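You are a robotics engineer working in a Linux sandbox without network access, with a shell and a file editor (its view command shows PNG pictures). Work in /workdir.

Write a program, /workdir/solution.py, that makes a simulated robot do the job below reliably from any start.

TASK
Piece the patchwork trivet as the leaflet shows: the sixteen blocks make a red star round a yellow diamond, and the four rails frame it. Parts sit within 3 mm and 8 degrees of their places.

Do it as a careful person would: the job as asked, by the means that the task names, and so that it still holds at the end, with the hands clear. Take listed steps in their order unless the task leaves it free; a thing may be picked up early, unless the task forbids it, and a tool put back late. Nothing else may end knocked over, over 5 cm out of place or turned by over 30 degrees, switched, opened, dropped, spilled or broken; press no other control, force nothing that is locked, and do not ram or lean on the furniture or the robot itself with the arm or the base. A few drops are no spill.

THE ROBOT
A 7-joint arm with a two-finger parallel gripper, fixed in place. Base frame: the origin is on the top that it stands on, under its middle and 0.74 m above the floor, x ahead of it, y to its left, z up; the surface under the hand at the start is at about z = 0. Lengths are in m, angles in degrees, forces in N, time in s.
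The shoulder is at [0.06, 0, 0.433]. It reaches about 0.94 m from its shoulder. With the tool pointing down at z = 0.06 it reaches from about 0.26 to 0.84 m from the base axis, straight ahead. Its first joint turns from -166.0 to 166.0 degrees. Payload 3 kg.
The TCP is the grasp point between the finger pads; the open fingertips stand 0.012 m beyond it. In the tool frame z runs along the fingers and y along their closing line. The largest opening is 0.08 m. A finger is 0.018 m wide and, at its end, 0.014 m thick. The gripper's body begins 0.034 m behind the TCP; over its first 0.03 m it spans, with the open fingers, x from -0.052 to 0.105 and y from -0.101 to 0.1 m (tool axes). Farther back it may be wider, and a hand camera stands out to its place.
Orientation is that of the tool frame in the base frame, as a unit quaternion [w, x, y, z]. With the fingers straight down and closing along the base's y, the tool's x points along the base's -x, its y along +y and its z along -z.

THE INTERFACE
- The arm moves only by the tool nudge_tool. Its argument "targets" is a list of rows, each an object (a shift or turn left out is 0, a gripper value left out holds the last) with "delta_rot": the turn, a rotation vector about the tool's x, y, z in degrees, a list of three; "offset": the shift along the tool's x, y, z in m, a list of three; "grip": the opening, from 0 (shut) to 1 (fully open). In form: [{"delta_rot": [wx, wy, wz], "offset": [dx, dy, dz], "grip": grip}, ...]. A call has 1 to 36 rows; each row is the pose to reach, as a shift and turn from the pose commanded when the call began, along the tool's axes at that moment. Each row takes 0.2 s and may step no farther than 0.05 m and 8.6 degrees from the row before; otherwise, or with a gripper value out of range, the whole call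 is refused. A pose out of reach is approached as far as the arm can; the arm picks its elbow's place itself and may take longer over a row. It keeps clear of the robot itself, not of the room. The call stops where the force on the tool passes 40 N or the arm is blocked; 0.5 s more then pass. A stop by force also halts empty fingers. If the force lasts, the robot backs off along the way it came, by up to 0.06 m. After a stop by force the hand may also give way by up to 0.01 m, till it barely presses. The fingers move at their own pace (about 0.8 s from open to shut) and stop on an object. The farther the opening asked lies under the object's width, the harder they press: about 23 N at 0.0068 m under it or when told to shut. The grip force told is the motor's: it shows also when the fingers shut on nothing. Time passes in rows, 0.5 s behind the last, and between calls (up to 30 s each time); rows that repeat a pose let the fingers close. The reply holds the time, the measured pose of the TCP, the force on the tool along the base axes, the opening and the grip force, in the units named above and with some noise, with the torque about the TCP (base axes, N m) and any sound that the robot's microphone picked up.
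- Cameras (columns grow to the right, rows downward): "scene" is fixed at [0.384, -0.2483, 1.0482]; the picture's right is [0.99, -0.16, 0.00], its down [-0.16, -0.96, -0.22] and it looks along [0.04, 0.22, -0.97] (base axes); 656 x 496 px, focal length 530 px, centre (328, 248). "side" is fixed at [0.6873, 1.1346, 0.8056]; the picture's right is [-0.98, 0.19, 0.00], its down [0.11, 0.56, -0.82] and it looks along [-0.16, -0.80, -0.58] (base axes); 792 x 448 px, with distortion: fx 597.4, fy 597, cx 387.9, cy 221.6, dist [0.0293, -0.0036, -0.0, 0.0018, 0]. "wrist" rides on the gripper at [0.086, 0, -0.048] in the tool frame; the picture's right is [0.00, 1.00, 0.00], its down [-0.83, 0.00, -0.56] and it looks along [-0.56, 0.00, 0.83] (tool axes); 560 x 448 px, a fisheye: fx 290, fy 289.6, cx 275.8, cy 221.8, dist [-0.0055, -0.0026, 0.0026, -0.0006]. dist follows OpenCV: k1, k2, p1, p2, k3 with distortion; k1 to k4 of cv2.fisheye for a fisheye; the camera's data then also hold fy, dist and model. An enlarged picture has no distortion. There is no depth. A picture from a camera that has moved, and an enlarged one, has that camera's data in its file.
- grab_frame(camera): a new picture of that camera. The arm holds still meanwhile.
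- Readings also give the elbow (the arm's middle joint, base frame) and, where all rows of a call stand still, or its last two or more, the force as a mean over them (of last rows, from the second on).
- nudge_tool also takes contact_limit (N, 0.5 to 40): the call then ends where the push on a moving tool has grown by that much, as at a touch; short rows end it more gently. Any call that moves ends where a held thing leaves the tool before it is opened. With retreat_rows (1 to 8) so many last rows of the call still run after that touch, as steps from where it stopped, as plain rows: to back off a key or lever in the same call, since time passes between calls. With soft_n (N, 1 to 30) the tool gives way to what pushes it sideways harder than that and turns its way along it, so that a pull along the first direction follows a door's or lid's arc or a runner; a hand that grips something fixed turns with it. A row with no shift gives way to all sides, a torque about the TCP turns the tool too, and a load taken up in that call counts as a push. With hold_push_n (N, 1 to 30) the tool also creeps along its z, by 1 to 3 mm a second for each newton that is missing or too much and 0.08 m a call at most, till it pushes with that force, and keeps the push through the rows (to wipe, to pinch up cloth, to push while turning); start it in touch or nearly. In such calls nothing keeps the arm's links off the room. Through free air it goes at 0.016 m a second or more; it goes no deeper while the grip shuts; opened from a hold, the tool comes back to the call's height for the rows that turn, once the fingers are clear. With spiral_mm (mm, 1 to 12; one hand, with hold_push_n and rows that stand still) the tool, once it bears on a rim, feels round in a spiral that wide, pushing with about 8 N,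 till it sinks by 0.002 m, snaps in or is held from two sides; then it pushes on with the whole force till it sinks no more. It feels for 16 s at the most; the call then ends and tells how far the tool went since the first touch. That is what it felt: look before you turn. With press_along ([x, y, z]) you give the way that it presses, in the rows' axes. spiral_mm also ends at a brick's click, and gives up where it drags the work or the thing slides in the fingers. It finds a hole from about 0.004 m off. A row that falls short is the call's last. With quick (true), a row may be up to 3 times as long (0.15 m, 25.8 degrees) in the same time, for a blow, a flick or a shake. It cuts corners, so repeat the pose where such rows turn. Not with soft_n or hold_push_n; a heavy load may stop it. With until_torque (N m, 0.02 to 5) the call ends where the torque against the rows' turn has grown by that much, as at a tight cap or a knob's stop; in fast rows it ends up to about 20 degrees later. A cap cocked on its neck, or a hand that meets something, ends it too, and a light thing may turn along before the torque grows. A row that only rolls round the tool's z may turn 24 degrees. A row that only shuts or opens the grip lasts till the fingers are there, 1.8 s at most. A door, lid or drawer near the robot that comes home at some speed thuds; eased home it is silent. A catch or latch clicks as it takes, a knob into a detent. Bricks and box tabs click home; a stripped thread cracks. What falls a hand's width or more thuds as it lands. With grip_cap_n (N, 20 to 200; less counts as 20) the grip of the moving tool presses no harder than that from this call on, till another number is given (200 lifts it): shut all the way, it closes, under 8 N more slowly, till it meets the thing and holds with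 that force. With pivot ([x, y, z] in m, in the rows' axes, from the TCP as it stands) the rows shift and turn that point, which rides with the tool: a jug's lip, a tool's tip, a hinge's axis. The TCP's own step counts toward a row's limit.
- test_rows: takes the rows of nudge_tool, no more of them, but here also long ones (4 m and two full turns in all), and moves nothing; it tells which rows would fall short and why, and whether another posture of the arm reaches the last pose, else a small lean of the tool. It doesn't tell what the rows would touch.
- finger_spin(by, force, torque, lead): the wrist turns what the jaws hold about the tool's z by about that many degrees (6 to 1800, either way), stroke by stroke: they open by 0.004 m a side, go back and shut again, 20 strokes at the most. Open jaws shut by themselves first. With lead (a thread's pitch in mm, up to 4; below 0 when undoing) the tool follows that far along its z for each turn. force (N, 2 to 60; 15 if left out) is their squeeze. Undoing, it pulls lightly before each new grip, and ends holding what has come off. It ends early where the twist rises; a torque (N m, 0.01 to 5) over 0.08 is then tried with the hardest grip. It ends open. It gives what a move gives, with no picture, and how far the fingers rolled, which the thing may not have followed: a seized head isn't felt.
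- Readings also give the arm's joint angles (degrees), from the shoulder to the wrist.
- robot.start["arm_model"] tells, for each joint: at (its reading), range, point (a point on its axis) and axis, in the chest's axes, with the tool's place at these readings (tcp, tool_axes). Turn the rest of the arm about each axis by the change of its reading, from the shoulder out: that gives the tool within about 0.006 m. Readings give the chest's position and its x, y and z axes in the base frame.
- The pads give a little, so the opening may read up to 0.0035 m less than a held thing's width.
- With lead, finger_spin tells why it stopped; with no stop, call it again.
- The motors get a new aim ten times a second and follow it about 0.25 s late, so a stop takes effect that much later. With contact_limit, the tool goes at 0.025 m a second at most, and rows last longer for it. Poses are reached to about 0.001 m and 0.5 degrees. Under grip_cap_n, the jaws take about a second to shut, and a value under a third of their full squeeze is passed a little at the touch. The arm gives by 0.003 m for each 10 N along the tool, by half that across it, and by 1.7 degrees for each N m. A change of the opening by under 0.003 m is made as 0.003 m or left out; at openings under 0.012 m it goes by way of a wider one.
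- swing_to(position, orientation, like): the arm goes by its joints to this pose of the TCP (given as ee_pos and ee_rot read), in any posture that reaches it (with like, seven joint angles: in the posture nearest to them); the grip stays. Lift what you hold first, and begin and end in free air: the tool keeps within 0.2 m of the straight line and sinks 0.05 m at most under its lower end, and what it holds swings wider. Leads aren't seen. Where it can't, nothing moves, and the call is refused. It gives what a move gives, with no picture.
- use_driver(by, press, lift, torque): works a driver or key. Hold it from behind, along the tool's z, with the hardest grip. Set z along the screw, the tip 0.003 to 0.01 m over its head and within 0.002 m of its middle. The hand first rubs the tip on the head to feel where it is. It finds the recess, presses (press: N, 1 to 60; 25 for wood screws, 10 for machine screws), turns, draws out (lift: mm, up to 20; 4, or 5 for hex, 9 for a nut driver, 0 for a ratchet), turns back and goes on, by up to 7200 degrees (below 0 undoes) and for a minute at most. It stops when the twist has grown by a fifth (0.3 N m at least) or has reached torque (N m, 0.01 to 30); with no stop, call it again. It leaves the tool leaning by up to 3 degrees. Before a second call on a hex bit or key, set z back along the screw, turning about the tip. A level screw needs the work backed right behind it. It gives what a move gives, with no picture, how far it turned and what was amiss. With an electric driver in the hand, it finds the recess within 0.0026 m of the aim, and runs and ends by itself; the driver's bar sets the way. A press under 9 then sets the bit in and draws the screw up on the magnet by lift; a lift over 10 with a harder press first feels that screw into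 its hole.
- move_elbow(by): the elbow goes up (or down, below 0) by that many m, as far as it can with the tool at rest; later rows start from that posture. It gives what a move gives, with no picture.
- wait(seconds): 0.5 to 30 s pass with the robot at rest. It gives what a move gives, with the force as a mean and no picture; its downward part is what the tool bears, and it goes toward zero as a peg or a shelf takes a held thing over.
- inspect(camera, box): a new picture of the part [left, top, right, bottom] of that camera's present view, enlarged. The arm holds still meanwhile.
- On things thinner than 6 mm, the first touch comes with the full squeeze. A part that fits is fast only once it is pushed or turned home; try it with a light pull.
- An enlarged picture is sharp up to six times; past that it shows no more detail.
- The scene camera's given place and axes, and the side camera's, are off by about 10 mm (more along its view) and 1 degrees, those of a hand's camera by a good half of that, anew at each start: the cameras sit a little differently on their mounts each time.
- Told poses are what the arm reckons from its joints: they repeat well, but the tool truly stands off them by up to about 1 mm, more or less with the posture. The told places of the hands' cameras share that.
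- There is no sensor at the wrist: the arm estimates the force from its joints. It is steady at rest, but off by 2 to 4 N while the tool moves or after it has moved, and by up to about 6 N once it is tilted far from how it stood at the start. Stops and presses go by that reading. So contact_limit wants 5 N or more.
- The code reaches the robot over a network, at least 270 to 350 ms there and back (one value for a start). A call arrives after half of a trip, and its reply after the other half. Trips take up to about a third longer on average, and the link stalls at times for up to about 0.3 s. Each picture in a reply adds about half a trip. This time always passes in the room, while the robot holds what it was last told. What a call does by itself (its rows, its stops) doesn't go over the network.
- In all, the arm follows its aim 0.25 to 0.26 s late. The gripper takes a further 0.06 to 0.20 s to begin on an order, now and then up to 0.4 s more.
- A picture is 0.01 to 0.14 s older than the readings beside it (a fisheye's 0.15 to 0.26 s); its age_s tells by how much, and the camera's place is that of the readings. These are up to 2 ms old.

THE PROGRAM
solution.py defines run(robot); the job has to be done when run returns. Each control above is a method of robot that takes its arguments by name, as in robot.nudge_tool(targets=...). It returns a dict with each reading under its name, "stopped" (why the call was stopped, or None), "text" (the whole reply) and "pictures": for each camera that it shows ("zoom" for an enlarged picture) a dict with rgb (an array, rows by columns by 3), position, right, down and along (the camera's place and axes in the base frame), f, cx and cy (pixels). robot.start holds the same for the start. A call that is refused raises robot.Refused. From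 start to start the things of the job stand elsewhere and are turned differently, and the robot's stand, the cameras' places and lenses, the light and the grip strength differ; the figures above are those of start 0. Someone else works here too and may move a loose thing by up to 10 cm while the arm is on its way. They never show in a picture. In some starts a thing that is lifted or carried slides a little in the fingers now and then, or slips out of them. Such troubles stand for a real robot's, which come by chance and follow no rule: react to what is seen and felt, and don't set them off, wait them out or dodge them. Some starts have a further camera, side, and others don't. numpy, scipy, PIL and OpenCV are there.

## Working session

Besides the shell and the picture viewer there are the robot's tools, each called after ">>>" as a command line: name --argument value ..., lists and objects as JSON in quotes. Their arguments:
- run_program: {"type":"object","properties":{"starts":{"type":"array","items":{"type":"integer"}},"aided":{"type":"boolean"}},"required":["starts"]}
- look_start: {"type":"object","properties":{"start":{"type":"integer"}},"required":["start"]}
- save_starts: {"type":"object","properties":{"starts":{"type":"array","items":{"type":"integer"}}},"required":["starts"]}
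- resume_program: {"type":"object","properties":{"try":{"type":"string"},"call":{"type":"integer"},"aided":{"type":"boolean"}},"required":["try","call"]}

Start 0 reads:
clock: 0.0
ee_pos: [0.477, 0.2493, 0.3376]
ee_rot: [0.0, 0.0, 1.0, -0.001]
ft_force: [0.0, 0.0, 0.0]
moment: [0.0, 0.0, 0.0]
grip_width: 0.0799
grasp_force: 0.1
joint angles: [28.9, -3.1, 2.0, 137.3, 0.1, 45.9, 30.8]
elbow: [0.1158, 0.034, 0.7528]
chest position: [-0.0002, 0.0002, 0.4331]
chest axes: [[1.0, -0.0002, 0.0], [0.0002, 1.0, 0.0], [0.0, 0.0, 1.0]]
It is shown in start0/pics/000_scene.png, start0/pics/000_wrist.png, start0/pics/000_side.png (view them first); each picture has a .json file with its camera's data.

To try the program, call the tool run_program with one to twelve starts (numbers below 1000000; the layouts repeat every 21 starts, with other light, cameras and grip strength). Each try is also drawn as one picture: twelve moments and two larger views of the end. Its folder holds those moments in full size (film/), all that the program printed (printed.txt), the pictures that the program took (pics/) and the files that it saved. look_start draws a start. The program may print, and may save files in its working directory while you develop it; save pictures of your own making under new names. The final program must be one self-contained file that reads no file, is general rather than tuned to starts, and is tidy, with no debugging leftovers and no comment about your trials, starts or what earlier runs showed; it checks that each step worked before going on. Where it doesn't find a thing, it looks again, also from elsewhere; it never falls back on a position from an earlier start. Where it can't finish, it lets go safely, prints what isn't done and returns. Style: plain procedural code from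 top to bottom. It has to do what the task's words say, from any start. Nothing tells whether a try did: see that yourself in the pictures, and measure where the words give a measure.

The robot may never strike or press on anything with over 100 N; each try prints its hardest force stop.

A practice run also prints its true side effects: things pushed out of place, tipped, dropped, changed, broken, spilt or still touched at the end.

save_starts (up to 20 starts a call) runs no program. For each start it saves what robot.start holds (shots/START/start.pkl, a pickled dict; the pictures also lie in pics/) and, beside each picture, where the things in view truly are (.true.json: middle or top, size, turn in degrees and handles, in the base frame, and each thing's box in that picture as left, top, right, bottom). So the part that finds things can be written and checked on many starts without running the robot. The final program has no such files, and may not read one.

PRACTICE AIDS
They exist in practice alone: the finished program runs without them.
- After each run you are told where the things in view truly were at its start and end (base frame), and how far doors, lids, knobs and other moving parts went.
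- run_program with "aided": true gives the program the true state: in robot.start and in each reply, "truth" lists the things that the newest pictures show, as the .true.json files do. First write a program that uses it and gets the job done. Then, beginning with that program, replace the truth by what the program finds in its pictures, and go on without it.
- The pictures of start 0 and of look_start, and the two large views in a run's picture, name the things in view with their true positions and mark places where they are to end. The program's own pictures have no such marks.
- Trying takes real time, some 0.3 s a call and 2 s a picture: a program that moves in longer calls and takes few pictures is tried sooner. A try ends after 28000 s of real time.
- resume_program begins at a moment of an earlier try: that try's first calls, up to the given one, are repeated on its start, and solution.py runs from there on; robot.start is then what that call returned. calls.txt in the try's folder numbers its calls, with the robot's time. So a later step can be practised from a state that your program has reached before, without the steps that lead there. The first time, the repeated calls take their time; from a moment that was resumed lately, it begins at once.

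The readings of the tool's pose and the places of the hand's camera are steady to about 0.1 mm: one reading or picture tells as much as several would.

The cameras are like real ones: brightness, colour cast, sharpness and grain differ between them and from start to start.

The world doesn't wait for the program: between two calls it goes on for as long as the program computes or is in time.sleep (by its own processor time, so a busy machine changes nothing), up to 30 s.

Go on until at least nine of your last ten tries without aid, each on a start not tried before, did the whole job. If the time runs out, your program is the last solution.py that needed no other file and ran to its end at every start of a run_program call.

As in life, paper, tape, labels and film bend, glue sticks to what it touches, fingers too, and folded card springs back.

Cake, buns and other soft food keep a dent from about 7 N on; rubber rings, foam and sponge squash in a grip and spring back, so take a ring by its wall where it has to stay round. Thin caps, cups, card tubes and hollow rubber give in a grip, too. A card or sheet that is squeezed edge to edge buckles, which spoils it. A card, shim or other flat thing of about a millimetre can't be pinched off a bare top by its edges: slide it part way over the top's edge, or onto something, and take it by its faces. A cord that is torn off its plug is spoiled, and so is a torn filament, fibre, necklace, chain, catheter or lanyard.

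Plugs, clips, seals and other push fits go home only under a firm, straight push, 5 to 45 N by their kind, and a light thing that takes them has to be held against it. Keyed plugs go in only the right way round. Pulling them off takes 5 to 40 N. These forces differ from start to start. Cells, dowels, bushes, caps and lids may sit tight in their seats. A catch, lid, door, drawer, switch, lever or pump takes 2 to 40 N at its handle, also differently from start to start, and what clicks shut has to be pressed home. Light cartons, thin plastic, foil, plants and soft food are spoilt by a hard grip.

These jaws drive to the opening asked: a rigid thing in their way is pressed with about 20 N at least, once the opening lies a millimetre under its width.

```bash
cd /workdir; ls -laR . | head -50; for f in start0/pics/*.json; do echo $f; cat $f; echo; done; nproc; free -g; python -V
```

```text
.:
total 16
drwxr-xr-x  4 agent agent 4096 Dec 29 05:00 .
drwxr-xr-x 22 root  root  4096 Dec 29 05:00 ..
drwxr-xr-x  2 agent agent 4096 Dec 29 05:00 pics
drwxr-xr-x  3 agent agent 4096 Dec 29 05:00 start0

./pics:
total 8
drwxr-xr-x 2 agent agent 4096 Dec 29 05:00 .
drwxr-xr-x 4 agent agent 4096 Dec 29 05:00 ..

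./start0:
total 12
drwxr-xr-x 3 agent agent 4096 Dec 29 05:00 .
drwxr-xr-x 4 agent agent 4096 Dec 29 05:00 ..
drwxr-xr-x 2 agent agent 4096 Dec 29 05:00 pics

./start0/pics:
total 1560
drwxr-xr-x 2 agent agent   4096 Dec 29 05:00 .
drwxr-xr-x 3 agent agent   4096 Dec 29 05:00 ..
-rw-r--r-- 1 agent agent    198 Jan  1  1970 000_scene.json
-rw-r--r-- 1 agent agent 616585 Jan  1  1970 000_scene.png
-rw-r--r-- 1 agent agent    273 Jan  1  1970 000_side.json
-rw-r--r-- 1 agent agent 565185 Jan  1  1970 000_side.png
-rw-r--r-- 1 agent agent    273 Jan  1  1970 000_wrist.json
-rw-r--r-- 1 agent agent 390619 Jan  1  1970 000_wrist.png
start0/pics/000_scene.json
{"position": [0.384, -0.2483, 1.0482], "right": [0.9867, -0.1628, 0.0], "down": [-0.1586, -0.9616, -0.2238], "along": [0.0364, 0.2208, -0.9746], "f": 530.5, "cx": 328.0, "cy": 248.0, "age_s": 0.051}
start0/pics/000_side.json
{"position": [0.6873, 1.1346, 0.8056], "right": [-0.9817, 0.1905, 0.0], "down": [0.1096, 0.5649, -0.8178], "along": [-0.1558, -0.8028, -0.5755], "f": 597.4, "cx": 387.9, "cy": 221.6, "fy": 597.0, "dist": [0.0293, -0.0036, -0.0, 0.0018, 0], "model": "radial", "age_s": 0.07}
start0/pics/000_wrist.json
{"position": [0.392, 0.2482, 0.3855], "right": [-0.0008, 1.0, -0.0003], "down": [0.8278, 0.0009, 0.5611], "along": [0.5611, 0.0002, -0.8278], "f": 290.0, "cx": 275.8, "cy": 221.8, "fy": 289.6, "dist": [-0.0055, -0.0026, 0.0026, -0.0006], "model": "fisheye", "age_s": 0.183}
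2
               total        used        free      shared  buff/cache   available
Mem:               3           0           3           0           0           3
Swap:              0           0           0
Python 3.13.15
```

View /workdir/start0/pics/000_scene.png

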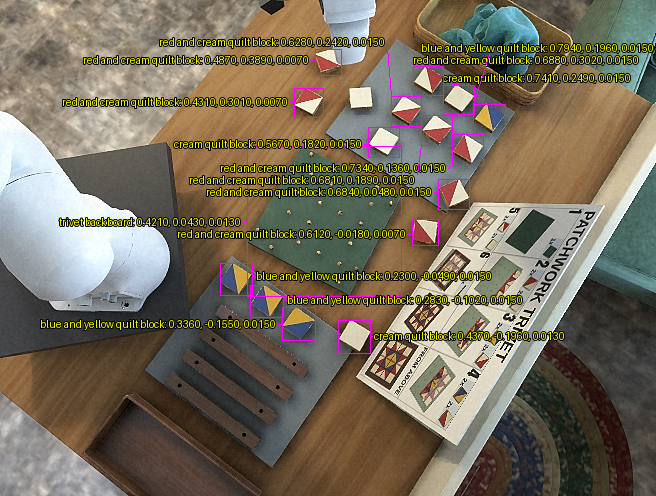

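View /workdir/start0/pics/000_wrist.png

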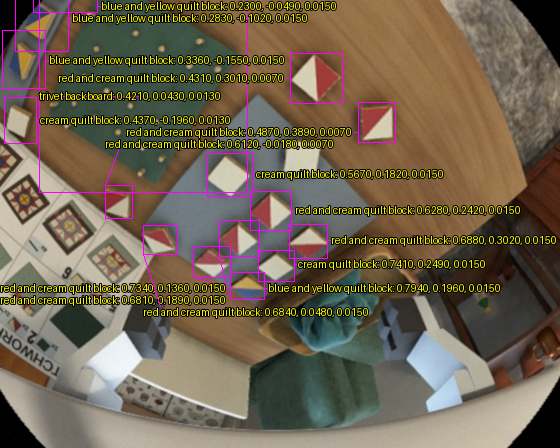

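View /workdir/start0/pics/000_side.png

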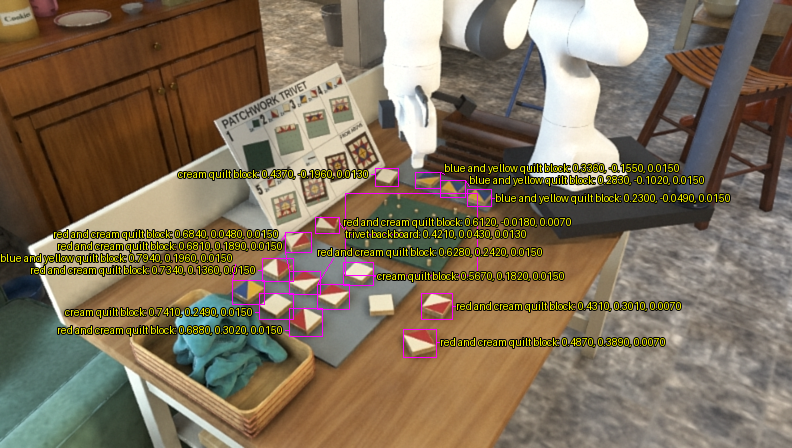

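>>> save_starts --starts '[0,1,2,3,4,5,6,7,8,9,10,11,12,13,14,15,16,17,18,19]'

```text
shots/0: start.pkl, pics/000_scene.true.json, pics/000_wrist.true.json, pics/000_side.true.json
shots/1: start.pkl, pics/000_scene.true.json, pics/000_wrist.true.json, pics/000_side.true.json
shots/2: start.pkl, pics/000_scene.true.json, pics/000_wrist.true.json, pics/000_side.true.json
shots/3: start.pkl, pics/000_scene.true.json, pics/000_wrist.true.json, pics/000_side.true.json
shots/4: start.pkl, pics/000_scene.true.json, pics/000_wrist.true.json, pics/000_side.true.json
shots/5: start.pkl, pics/000_scene.true.json, pics/000_wrist.true.json, pics/000_side.true.json
shots/6: start.pkl, pics/000_scene.true.json, pics/000_wrist.true.json, pics/000_side.true.json
shots/7: start.pkl, pics/000_scene.true.json, pics/000_wrist.true.json, pics/000_side.true.json
shots/8: start.pkl, pics/000_scene.true.json, pics/000_wrist.true.json, pics/000_side.true.json
shots/9: start.pkl, pics/000_scene.true.json, pics/000_wrist.true.json, pics/000_side.true.json
shots/10: start.pkl, pics/000_scene.true.json, pics/000_wrist.true.json, pics/000_side.true.json
shots/11: start.pkl, pics/000_scene.true.json, pics/000_wrist.true.json, pics/000_side.true.json
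shots/12: start.pkl, pics/000_scene.true.json, pics/000_wrist.true.json, pics/000_side.true.json
shots/13: start.pkl, pics/000_scene.true.json, pics/000_wrist.true.json, pics/000_side.true.json
shots/14: start.pkl, pics/000_scene.true.json, pics/000_wrist.true.json, pics/000_side.true.json
shots/15: start.pkl, pics/000_scene.true.json, pics/000_wrist.true.json, pics/000_side.true.json
shots/16: start.pkl, pics/000_scene.true.json, pics/000_wrist.true.json, pics/000_side.true.json
shots/17: start.pkl, pics/000_scene.true.json, pics/000_wrist.true.json, pics/000_side.true.json
shots/18: start.pkl, pics/000_scene.true.json, pics/000_wrist.true.json, pics/000_side.true.json
shots/19: start.pkl, pics/000_scene.true.json, pics/000_wrist.true.json, pics/000_side.true.json
```

```bash
cd /workdir; ls -R shots/0; python -c "
import json,pickle
for c in ['scene','wrist','side']:
    d=json.load(open(f'shots/0/pics/000_{c}.true.json'))
    print(c,type(d))
    if isinstance(d,dict):
        for k,v in d.items():
            if isinstance(v,list):
                for x in v: print('  ',k,x)
            else: print(k,v)
    else:
        for x in d: print(x)
s=pickle.load(open('shots/0/start.pkl','rb'))
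for k,v in s.items():
    if k!='pictures': print(k,v)
for k,v in s['pictures'].items(): print(k,{a:(b if a!='rgb' else b.shape) for a,b in v.items()})
"; pip list 2>/dev/null
```

```text
shots/0:
pics
start.pkl

shots/0/pics:
000_scene.json
000_scene.png
000_scene.true.json
000_side.json
000_side.png
000_side.true.json
000_wrist.json
000_wrist.png
000_wrist.true.json
scene <class 'dict'>
time_s 0.0
   things {'name': 'trivet backboard', 'centre': [0.421, 0.043, 0.013], 'size': [0.23, 0.23, 0.026], 'yaw': 52.0, 'tilt': 0, 'foot_top_z': [0.0, 0.026], 'box': [247, 146, 401, 296]}
   things {'name': 'cream quilt block', 'centre': [0.741, 0.249, 0.015], 'size': [0.045, 0.045, 0.014], 'yaw': 134.0, 'tilt': 0, 'foot_top_z': [0.008, 0.022], 'box': [443, 85, 474, 114]}
   things {'name': 'red and cream quilt block', 'centre': [0.431, 0.301, 0.007], 'size': [0.045, 0.045, 0.014], 'yaw': -129.0, 'tilt': 0, 'foot_top_z': [0.0, 0.014], 'box': [294, 88, 323, 117]}
   things {'name': 'red and cream quilt block', 'centre': [0.688, 0.302, 0.015], 'size': [0.045, 0.045, 0.014], 'yaw': 135.0, 'tilt': 0, 'foot_top_z': [0.008, 0.022], 'box': [413, 66, 443, 95]}
   things {'name': 'cream quilt block', 'centre': [0.567, 0.182, 0.015], 'size': [0.045, 0.045, 0.014], 'yaw': -132.0, 'tilt': 0, 'foot_top_z': [0.008, 0.022], 'box': [368, 127, 399, 157]}
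   things {'name': 'red and cream quilt block', 'centre': [0.734, 0.136, 0.015], 'size': [0.045, 0.045, 0.014], 'yaw': -44.0, 'tilt': 0, 'foot_top_z': [0.008, 0.022], 'box': [452, 134, 483, 165]}
   things {'name': 'blue and yellow quilt block', 'centre': [0.283, -0.102, 0.015], 'size': [0.045, 0.045, 0.014], 'yaw': -42.0, 'tilt': 0, 'foot_top_z': [0.008, 0.022], 'box': [250, 285, 283, 317]}
   things {'name': 'blue and yellow quilt block', 'centre': [0.794, 0.196, 0.015], 'size': [0.045, 0.045, 0.014], 'yaw': 133.0, 'tilt': 0, 'foot_top_z': [0.008, 0.022], 'box': [473, 104, 505, 133]}
   things {'name': 'red and cream quilt block', 'centre': [0.628, 0.242, 0.015], 'size': [0.045, 0.045, 0.014], 'yaw': 46.0, 'tilt': 0, 'foot_top_z': [0.008, 0.022], 'box': [391, 96, 421, 126]}
   things {'name': 'red and cream quilt block', 'centre': [0.681, 0.189, 0.015], 'size': [0.045, 0.045, 0.014], 'yaw': 42.0, 'tilt': 0, 'foot_top_z': [0.008, 0.022], 'box': [421, 115, 452, 145]}
   things {'name': 'blue and yellow quilt block', 'centre': [0.336, -0.155, 0.015], 'size': [0.045, 0.045, 0.014], 'yaw': 45.0, 'tilt': 0, 'foot_top_z': [0.008, 0.022], 'box': [282, 307, 315, 340]}
   things {'name': 'blue and yellow quilt block', 'centre': [0.23, -0.049, 0.015], 'size': [0.045, 0.045, 0.014], 'yaw': -43.0, 'tilt': 0, 'foot_top_z': [0.008, 0.022], 'box': [220, 263, 252, 295]}
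   things {'name': 'red and cream quilt block', 'centre': [0.684, 0.048, 0.015], 'size': [0.045, 0.045, 0.014], 'yaw': -76.0, 'tilt': 0, 'foot_top_z': [0.008, 0.022], 'box': [438, 179, 469, 209]}
   things {'name': 'cream quilt block', 'centre': [0.437, -0.196, 0.013], 'size': [0.045, 0.045, 0.014], 'yaw': -41.0, 'tilt': 15, 'foot_top_z': [0.0, 0.026], 'box': [338, 320, 370, 353]}
   things {'name': 'red and cream quilt block', 'centre': [0.612, -0.018, 0.007], 'size': [0.045, 0.045, 0.014], 'yaw': -19.0, 'tilt': 0, 'foot_top_z': [0.0, 0.014], 'box': [412, 219, 438, 245]}
   things {'name': 'red and cream quilt block', 'centre': [0.487, 0.389, 0.007], 'size': [0.045, 0.045, 0.014], 'yaw': 9.0, 'tilt': 0, 'foot_top_z': [0.0, 0.014], 'box': [315, 49, 341, 75]}
wrist <class 'dict'>
time_s 0.0
   things {'name': 'trivet backboard', 'centre': [0.421, 0.043, 0.013], 'size': [0.23, 0.23, 0.026], 'yaw': 52.0, 'tilt': 0, 'foot_top_z': [0.0, 0.026], 'box': [39, -46, 247, 192]}
   things {'name': 'cream quilt block', 'centre': [0.741, 0.249, 0.015], 'size': [0.045, 0.045, 0.014], 'yaw': 134.0, 'tilt': 0, 'foot_top_z': [0.008, 0.022], 'box': [258, 250, 294, 281]}
   things {'name': 'red and cream quilt block', 'centre': [0.431, 0.301, 0.007], 'size': [0.045, 0.045, 0.014], 'yaw': -129.0, 'tilt': 0, 'foot_top_z': [0.0, 0.014], 'box': [290, 53, 342, 103]}
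   things {'name': 'red and cream quilt block', 'centre': [0.688, 0.302, 0.015], 'size': [0.045, 0.045, 0.014], 'yaw': 135.0, 'tilt': 0, 'foot_top_z': [0.008, 0.022], 'box': [289, 224, 327, 258]}
   things {'name': 'cream quilt block', 'centre': [0.567, 0.182, 0.015], 'size': [0.045, 0.045, 0.014], 'yaw': -132.0, 'tilt': 0, 'foot_top_z': [0.008, 0.022], 'box': [207, 153, 252, 196]}
   things {'name': 'red and cream quilt block', 'centre': [0.734, 0.136, 0.015], 'size': [0.045, 0.045, 0.014], 'yaw': -44.0, 'tilt': 0, 'foot_top_z': [0.008, 0.022], 'box': [193, 246, 230, 277]}
   things {'name': 'blue and yellow quilt block', 'centre': [0.283, -0.102, 0.015], 'size': [0.045, 0.045, 0.014], 'yaw': -42.0, 'tilt': 0, 'foot_top_z': [0.008, 0.022], 'box': [15, -13, 68, 51]}
   things {'name': 'blue and yellow quilt block', 'centre': [0.794, 0.196, 0.015], 'size': [0.045, 0.045, 0.014], 'yaw': 133.0, 'tilt': 0, 'foot_top_z': [0.008, 0.022], 'box': [230, 272, 264, 299]}
   things {'name': 'red and cream quilt block', 'centre': [0.628, 0.242, 0.015], 'size': [0.045, 0.045, 0.014], 'yaw': 46.0, 'tilt': 0, 'foot_top_z': [0.008, 0.022], 'box': [250, 191, 291, 230]}
   things {'name': 'red and cream quilt block', 'centre': [0.681, 0.189, 0.015], 'size': [0.045, 0.045, 0.014], 'yaw': 42.0, 'tilt': 0, 'foot_top_z': [0.008, 0.022], 'box': [219, 220, 259, 256]}
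   things {'name': 'blue and yellow quilt block', 'centre': [0.336, -0.155, 0.015], 'size': [0.045, 0.045, 0.014], 'yaw': 45.0, 'tilt': 0, 'foot_top_z': [0.008, 0.022], 'box': [2, 30, 45, 88]}
   things {'name': 'blue and yellow quilt block', 'centre': [0.23, -0.049, 0.015], 'size': [0.045, 0.045, 0.014], 'yaw': -43.0, 'tilt': 0, 'foot_top_z': [0.008, 0.022], 'box': [33, -56, 97, 12]}
   things {'name': 'red and cream quilt block', 'centre': [0.684, 0.048, 0.015], 'size': [0.045, 0.045, 0.014], 'yaw': -76.0, 'tilt': 0, 'foot_top_z': [0.008, 0.022], 'box': [143, 225, 177, 254]}
   things {'name': 'cream quilt block', 'centre': [0.437, -0.196, 0.013], 'size': [0.045, 0.045, 0.014], 'yaw': -41.0, 'tilt': 15, 'foot_top_z': [0.0, 0.026], 'box': [4, 97, 36, 143]}
   things {'name': 'red and cream quilt block', 'centre': [0.612, -0.018, 0.007], 'size': [0.045, 0.045, 0.014], 'yaw': -19.0, 'tilt': 0, 'foot_top_z': [0.0, 0.014], 'box': [105, 185, 132, 218]}
   things {'name': 'red and cream quilt block', 'centre': [0.487, 0.389, 0.007], 'size': [0.045, 0.045, 0.014], 'yaw': 9.0, 'tilt': 0, 'foot_top_z': [0.0, 0.014], 'box': [358, 102, 395, 142]}
side <class 'dict'>
time_s 0.0
   things {'name': 'trivet backboard', 'centre': [0.421, 0.043, 0.013], 'size': [0.23, 0.23, 0.026], 'yaw': 52.0, 'tilt': 0, 'foot_top_z': [0.0, 0.026], 'box': [345, 193, 477, 275]}
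   things {'name': 'cream quilt block', 'centre': [0.741, 0.249, 0.015], 'size': [0.045, 0.045, 0.014], 'yaw': 134.0, 'tilt': 0, 'foot_top_z': [0.008, 0.022], 'box': [259, 293, 293, 319]}
   things {'name': 'red and cream quilt block', 'centre': [0.431, 0.301, 0.007], 'size': [0.045, 0.045, 0.014], 'yaw': -129.0, 'tilt': 0, 'foot_top_z': [0.0, 0.014], 'box': [421, 293, 452, 319]}
   things {'name': 'red and cream quilt block', 'centre': [0.688, 0.302, 0.015], 'size': [0.045, 0.045, 0.014], 'yaw': 135.0, 'tilt': 0, 'foot_top_z': [0.008, 0.022], 'box': [289, 308, 322, 336]}
   things {'name': 'cream quilt block', 'centre': [0.567, 0.182, 0.015], 'size': [0.045, 0.045, 0.014], 'yaw': -132.0, 'tilt': 0, 'foot_top_z': [0.008, 0.022], 'box': [343, 262, 373, 285]}
   things {'name': 'red and cream quilt block', 'centre': [0.734, 0.136, 0.015], 'size': [0.045, 0.045, 0.014], 'yaw': -44.0, 'tilt': 0, 'foot_top_z': [0.008, 0.022], 'box': [262, 258, 293, 281]}
   things {'name': 'blue and yellow quilt block', 'centre': [0.283, -0.102, 0.015], 'size': [0.045, 0.045, 0.014], 'yaw': -42.0, 'tilt': 0, 'foot_top_z': [0.008, 0.022], 'box': [440, 180, 465, 197]}
   things {'name': 'blue and yellow quilt block', 'centre': [0.794, 0.196, 0.015], 'size': [0.045, 0.045, 0.014], 'yaw': 133.0, 'tilt': 0, 'foot_top_z': [0.008, 0.022], 'box': [232, 280, 264, 304]}
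   things {'name': 'red and cream quilt block', 'centre': [0.628, 0.242, 0.015], 'size': [0.045, 0.045, 0.014], 'yaw': 46.0, 'tilt': 0, 'foot_top_z': [0.008, 0.022], 'box': [317, 284, 349, 309]}
   things {'name': 'red and cream quilt block', 'centre': [0.681, 0.189, 0.015], 'size': [0.045, 0.045, 0.014], 'yaw': 42.0, 'tilt': 0, 'foot_top_z': [0.008, 0.022], 'box': [289, 271, 320, 294]}
   things {'name': 'blue and yellow quilt block', 'centre': [0.336, -0.155, 0.015], 'size': [0.045, 0.045, 0.014], 'yaw': 45.0, 'tilt': 0, 'foot_top_z': [0.008, 0.022], 'box': [415, 172, 440, 188]}
   things {'name': 'blue and yellow quilt block', 'centre': [0.23, -0.049, 0.015], 'size': [0.045, 0.045, 0.014], 'yaw': -43.0, 'tilt': 0, 'foot_top_z': [0.008, 0.022], 'box': [467, 189, 491, 206]}
   things {'name': 'red and cream quilt block', 'centre': [0.684, 0.048, 0.015], 'size': [0.045, 0.045, 0.014], 'yaw': -76.0, 'tilt': 0, 'foot_top_z': [0.008, 0.022], 'box': [285, 232, 311, 252]}
   things {'name': 'cream quilt block', 'centre': [0.437, -0.196, 0.013], 'size': [0.045, 0.045, 0.014], 'yaw': -41.0, 'tilt': 15, 'foot_top_z': [0.0, 0.026], 'box': [375, 168, 398, 186]}
   things {'name': 'red and cream quilt block', 'centre': [0.612, -0.018, 0.007], 'size': [0.045, 0.045, 0.014], 'yaw': -19.0, 'tilt': 0, 'foot_top_z': [0.0, 0.014], 'box': [315, 217, 339, 233]}
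   things {'name': 'red and cream quilt block', 'centre': [0.487, 0.389, 0.007], 'size': [0.045, 0.045, 0.014], 'yaw': 9.0, 'tilt': 0, 'foot_top_z': [0.0, 0.014], 'box': [403, 329, 436, 357]}
stopped None
text clock: 0.0
ee_pos: [0.477, 0.2493, 0.3376]
ee_rot: [0.0, 0.0, 1.0, -0.001]
ft_force: [0.0, 0.0, 0.0]
moment: [0.0, 0.0, 0.0]
grip_width: 0.0799
grasp_force: 0.1
joint angles: [28.9, -3.1, 2.0, 137.3, 0.1, 45.9, 30.8]
elbow: [0.1158, 0.034, 0.7528]
chest position: [-0.0002, 0.0002, 0.4331]
chest axes: [[1.0, -0.0002, 0.0], [0.0002, 1.0, 0.0], [0.0, 0.0, 1.0]]
clock 0.0
ee_pos [0.477, 0.2493, 0.3376]
ee_rot [0.0, 0.0, 1.0, -0.001]
ft_force [0.0, 0.0, 0.0]
moment [0.0, 0.0, 0.0]
grip_width 0.0799
grasp_force 0.1
joint angles [28.9, -3.1, 2.0, 137.3, 0.1, 45.9, 30.8]
elbow [0.1158, 0.034, 0.7528]
chest position [-0.0002, 0.0002, 0.4331]
chest axes [[1.0, -0.0002, 0.0], [0.0002, 1.0, 0.0], [0.0, 0.0, 1.0]]
arm_model {'at': [28.87, -3.13, 2.01, 137.3, 0.11, 45.9, 30.76], 'range': [[-164.0, 164.0], [-99.0, 99.0], [-164.0, 164.0], [6.0, 174.0], [-164.0, 164.0], [-33.0, 179.0], [-209.0, 119.0]], 'point': [[0.06, 0.0, 0.0], [0.06, 0.0, 0.0], [0.0449, -0.0083, 0.3156], [0.1156, 0.034, 0.3201], [0.4015, 0.2045, 0.1117], [0.4015, 0.2045, 0.1117], [0.477, 0.2494, 0.0046]], 'axis': [[0.0, 0.0, 1.0], [-0.4828, 0.8758, 0.0], [-0.0478, -0.0264, 0.9985], [-0.5132, 0.8583, -0.0019], [0.6163, 0.367, -0.6968], [-0.5121, 0.8589, -0.0006], [-0.0008, -0.0011, -1.0]], 'slides': [False, False, False, False, False, False, False], 'tcp': [0.4769, 0.2493, -0.0954], 'tool_axes': [[-1.0, -0.0007, 0.0008], [-0.0007, 1.0, -0.0011], [-0.0008, -0.0011, -1.0]]}
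scene {'position': array([ 0.384 , -0.2483,  1.0482]), 'right': array([ 0.9867, -0.1628,  0.    ]), 'down': array([-0.1586, -0.9616, -0.2238]), 'along': array([ 0.0364,  0.2208, -0.9746]), 'f': 530.5, 'cx': 328.0, 'cy': 248.0, 'age_s': 0.051, 'rgb': (496, 656, 3)}
wrist {'position': array([0.392 , 0.2482, 0.3855]), 'right': array([-8.e-04,  1.e+00, -3.e-04]), 'down': array([0.8278, 0.0009, 0.5611]), 'along': array([ 5.611e-01,  2.000e-04, -8.278e-01]), 'f': 290.0, 'cx': 275.8, 'cy': 221.8, 'fy': 289.6, 'dist': array([-0.0055, -0.0026,  0.0026, -0.0006]), 'model': 'fisheye', 'age_s': 0.183, 'rgb': (448, 560, 3)}
side {'position': array([0.6873, 1.1346, 0.8056]), 'right': array([-0.9817,  0.1905,  0.    ]), 'down': array([ 0.1096,  0.5649, -0.8178]), 'along': array([-0.1558, -0.8028, -0.5755]), 'f': 597.4, 'cx': 387.9, 'cy': 221.6, 'fy': 597.0, 'dist': array([ 0.0293, -0.0036, -0.    ,  0.0018,  0.    ]), 'model': 'radial', 'age_s': 0.07, 'rgb': (448, 792, 3)}
```

>>> save_starts --starts '[20]'

```text
shots/20: start.pkl, pics/000_scene.true.json, pics/000_wrist.true.json, pics/000_side.true.json
```

```bash
cd /workdir; mkdir -p tmp; python -c "
import pickle,cv2,numpy as np
ims=[]
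for i in range(21):
    s=pickle.load(open(f'shots/{i}/start.pkl','rb'))
    print(i,list(s['pictures']),s['ee_pos'],s['ee_rot'],s['chest position'], s['pictures']['scene']['position'], s['pictures']['scene']['rgb'].shape, s['pictures']['scene']['f'], s['pictures']['wrist']['rgb'].shape, s['pictures']['wrist']['f'], s['pictures']['wrist'].get('model'))
    im=s['pictures']['scene']['rgb'][:,:,::-1].copy()
    im=cv2.resize(im,(656,496))
    cv2.putText(im,str(i),(10,30),0,1,(0,255,255),2)
    ims.append(im)
for k in range(4):
    sub=ims[k*6:k*6+6]
    while len(sub)<6: sub.append(np.zeros_like(ims[0]))
    cv2.imwrite(f'tmp/m{k}.png',np.vstack([np.hstack(sub[:3]),np.hstack(sub[3:])]))
"
```

```text
0 ['scene', 'wrist', 'side'] [0.477, 0.2493, 0.3376] [0.0, 0.0, 1.0, -0.001] [-0.0002, 0.0002, 0.4331] [ 0.384  -0.2483  1.0482] (496, 656, 3) 530.5 (448, 560, 3) 290.0 fisheye
1 ['scene', 'wrist', 'side'] [0.4456, 0.1336, 0.2897] [0.0, 0.001, 1.0, 0.0] [0.0001, 0.0, 0.4329] [0.6225 0.1534 1.1348] (496, 656, 3) 486.7 (448, 560, 3) 290.0 fisheye
2 ['scene', 'wrist', 'side'] [0.3546, 0.3311, 0.2646] [0.0, 0.001, 1.0, 0.0] [-0.0, -0.0, 0.4331] [0.3968 0.3387 1.0628] (496, 656, 3) 467.8 (448, 560, 3) 290.0 fisheye
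3 ['scene', 'wrist', 'side'] [0.4664, 0.31, 0.2982] [0.001, -0.001, 1.0, 0.0] [-0.0001, 0.0, 0.4331] [ 0.2718 -0.0482  1.1155] (496, 656, 3) 538.6 (448, 560, 3) 290.0 fisheye
4 ['scene', 'wrist', 'side'] [0.4993, -0.2538, 0.2524] [0.0, 0.0, 1.0, 0.0] [0.0002, 0.0, 0.4331] [0.2796 0.2508 1.1338] (496, 656, 3) 453.5 (448, 560, 3) 290.0 fisheye
5 ['scene', 'wrist', 'side'] [0.325, 0.3599, 0.2446] [0.0, 0.0, 1.0, -0.001] [0.0, 0.0001, 0.4332] [0.3113 0.2546 1.1205] (496, 656, 3) 582.2 (448, 560, 3) 290.0 fisheye
6 ['scene', 'wrist', 'side'] [0.5006, 0.166, 0.2974] [0.0, 0.001, 1.0, 0.0] [0.0001, -0.0001, 0.433] [0.685  0.2284 1.0879] (496, 656, 3) 573.4 (448, 560, 3) 290.0 fisheye
7 ['scene', 'wrist', 'side'] [0.4756, -0.0988, 0.3262] [0.0, -0.001, 1.0, 0.0] [-0.0001, -0.0001, 0.4332] [0.2344 0.3409 1.0432] (496, 656, 3) 681.4 (448, 560, 3) 290.0 fisheye
8 ['scene', 'wrist', 'side'] [0.5187, -0.1852, 0.2715] [0.0, 0.001, 1.0, 0.0] [0.0001, 0.0001, 0.4329] [0.3602 0.6243 1.41  ] (496, 656, 3) 615.6 (448, 560, 3) 290.0 fisheye
9 ['scene', 'wrist', 'side'] [0.4597, 0.3192, 0.2922] [0.0, 0.0, 1.0, 0.0] [0.0, -0.0, 0.4329] [ 0.4626 -0.0226  1.1277] (496, 656, 3) 681.4 (448, 560, 3) 290.0 fisheye
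10 ['scene', 'wrist', 'side'] [0.4649, 0.1373, 0.2604] [0.0, 0.003, 1.0, 0.001] [0.0, -0.0, 0.433] [0.6595 0.0936 1.4553] (496, 656, 3) 667.0 (448, 560, 3) 290.0 fisheye
11 ['scene', 'wrist', 'side'] [0.496, 0.2596, 0.2477] [0.0, 0.0, 1.0, 0.0] [-0.0002, 0.0001, 0.4331] [0.6839 0.3424 1.0595] (496, 656, 3) 510.4 (448, 560, 3) 290.0 fisheye
12 ['scene', 'wrist', 'side'] [0.485, -0.0215, 0.3126] [0.0, 0.0, 1.0, 0.0] [-0.0, 0.0002, 0.4329] [ 0.5831 -0.0154  1.4692] (496, 656, 3) 681.4 (448, 560, 3) 290.0 fisheye
13 ['scene', 'wrist', 'side'] [0.4203, -0.2026, 0.294] [0.0, 0.0, 1.0, 0.0] [-0.0003, -0.0002, 0.4331] [0.4411 0.2142 1.0969] (496, 656, 3) 416.7 (448, 560, 3) 290.0 fisheye
14 ['scene', 'wrist', 'side'] [0.4773, 0.2915, 0.2762] [-0.001, 0.001, 1.0, 0.0] [0.0001, 0.0001, 0.4331] [ 0.1297 -0.2726  1.0402] (496, 656, 3) 529.0 (448, 560, 3) 290.0 fisheye
15 ['scene', 'wrist', 'side'] [0.4714, 0.2705, 0.2905] [0.0, -0.001, 1.0, 0.0] [-0.0, 0.0002, 0.4332] [ 0.4461 -0.1695  1.45  ] (496, 656, 3) 585.0 (448, 560, 3) 290.0 fisheye
16 ['scene', 'wrist', 'side'] [0.3694, -0.2481, 0.3097] [0.0, 0.0, 1.0, 0.0] [0.0, -0.0001, 0.4329] [0.2011 0.2034 1.0895] (496, 656, 3) 649.9 (448, 560, 3) 290.0 fisheye
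17 ['scene', 'wrist', 'side'] [0.3769, 0.3053, 0.2594] [0.0, 0.0, 1.0, 0.0] [0.0001, -0.0, 0.433] [0.4291 0.4074 1.1151] (496, 656, 3) 419.2 (448, 560, 3) 290.0 fisheye
18 ['scene', 'wrist', 'side'] [0.4854, 0.0069, 0.283] [0.0, 0.0, 1.0, 0.0] [0.0001, 0.0001, 0.433] [0.1479 0.3327 1.0429] (496, 656, 3) 667.4 (448, 560, 3) 290.0 fisheye
19 ['scene', 'wrist', 'side'] [0.4954, 0.2619, 0.2656] [0.001, -0.001, 1.0, 0.0] [0.0, 0.0001, 0.4329] [ 0.3464 -0.1315  1.1261] (496, 656, 3) 510.7 (448, 560, 3) 290.0 fisheye
20 ['scene', 'wrist', 'side'] [-0.0335, 0.3894, 0.2998] [0.0, -0.001, 1.0, 0.0] [-0.0, -0.0001, 0.4329] [0.2281 0.3988 1.1385] (496, 656, 3) 543.4 (448, 560, 3) 290.0 fisheye
```

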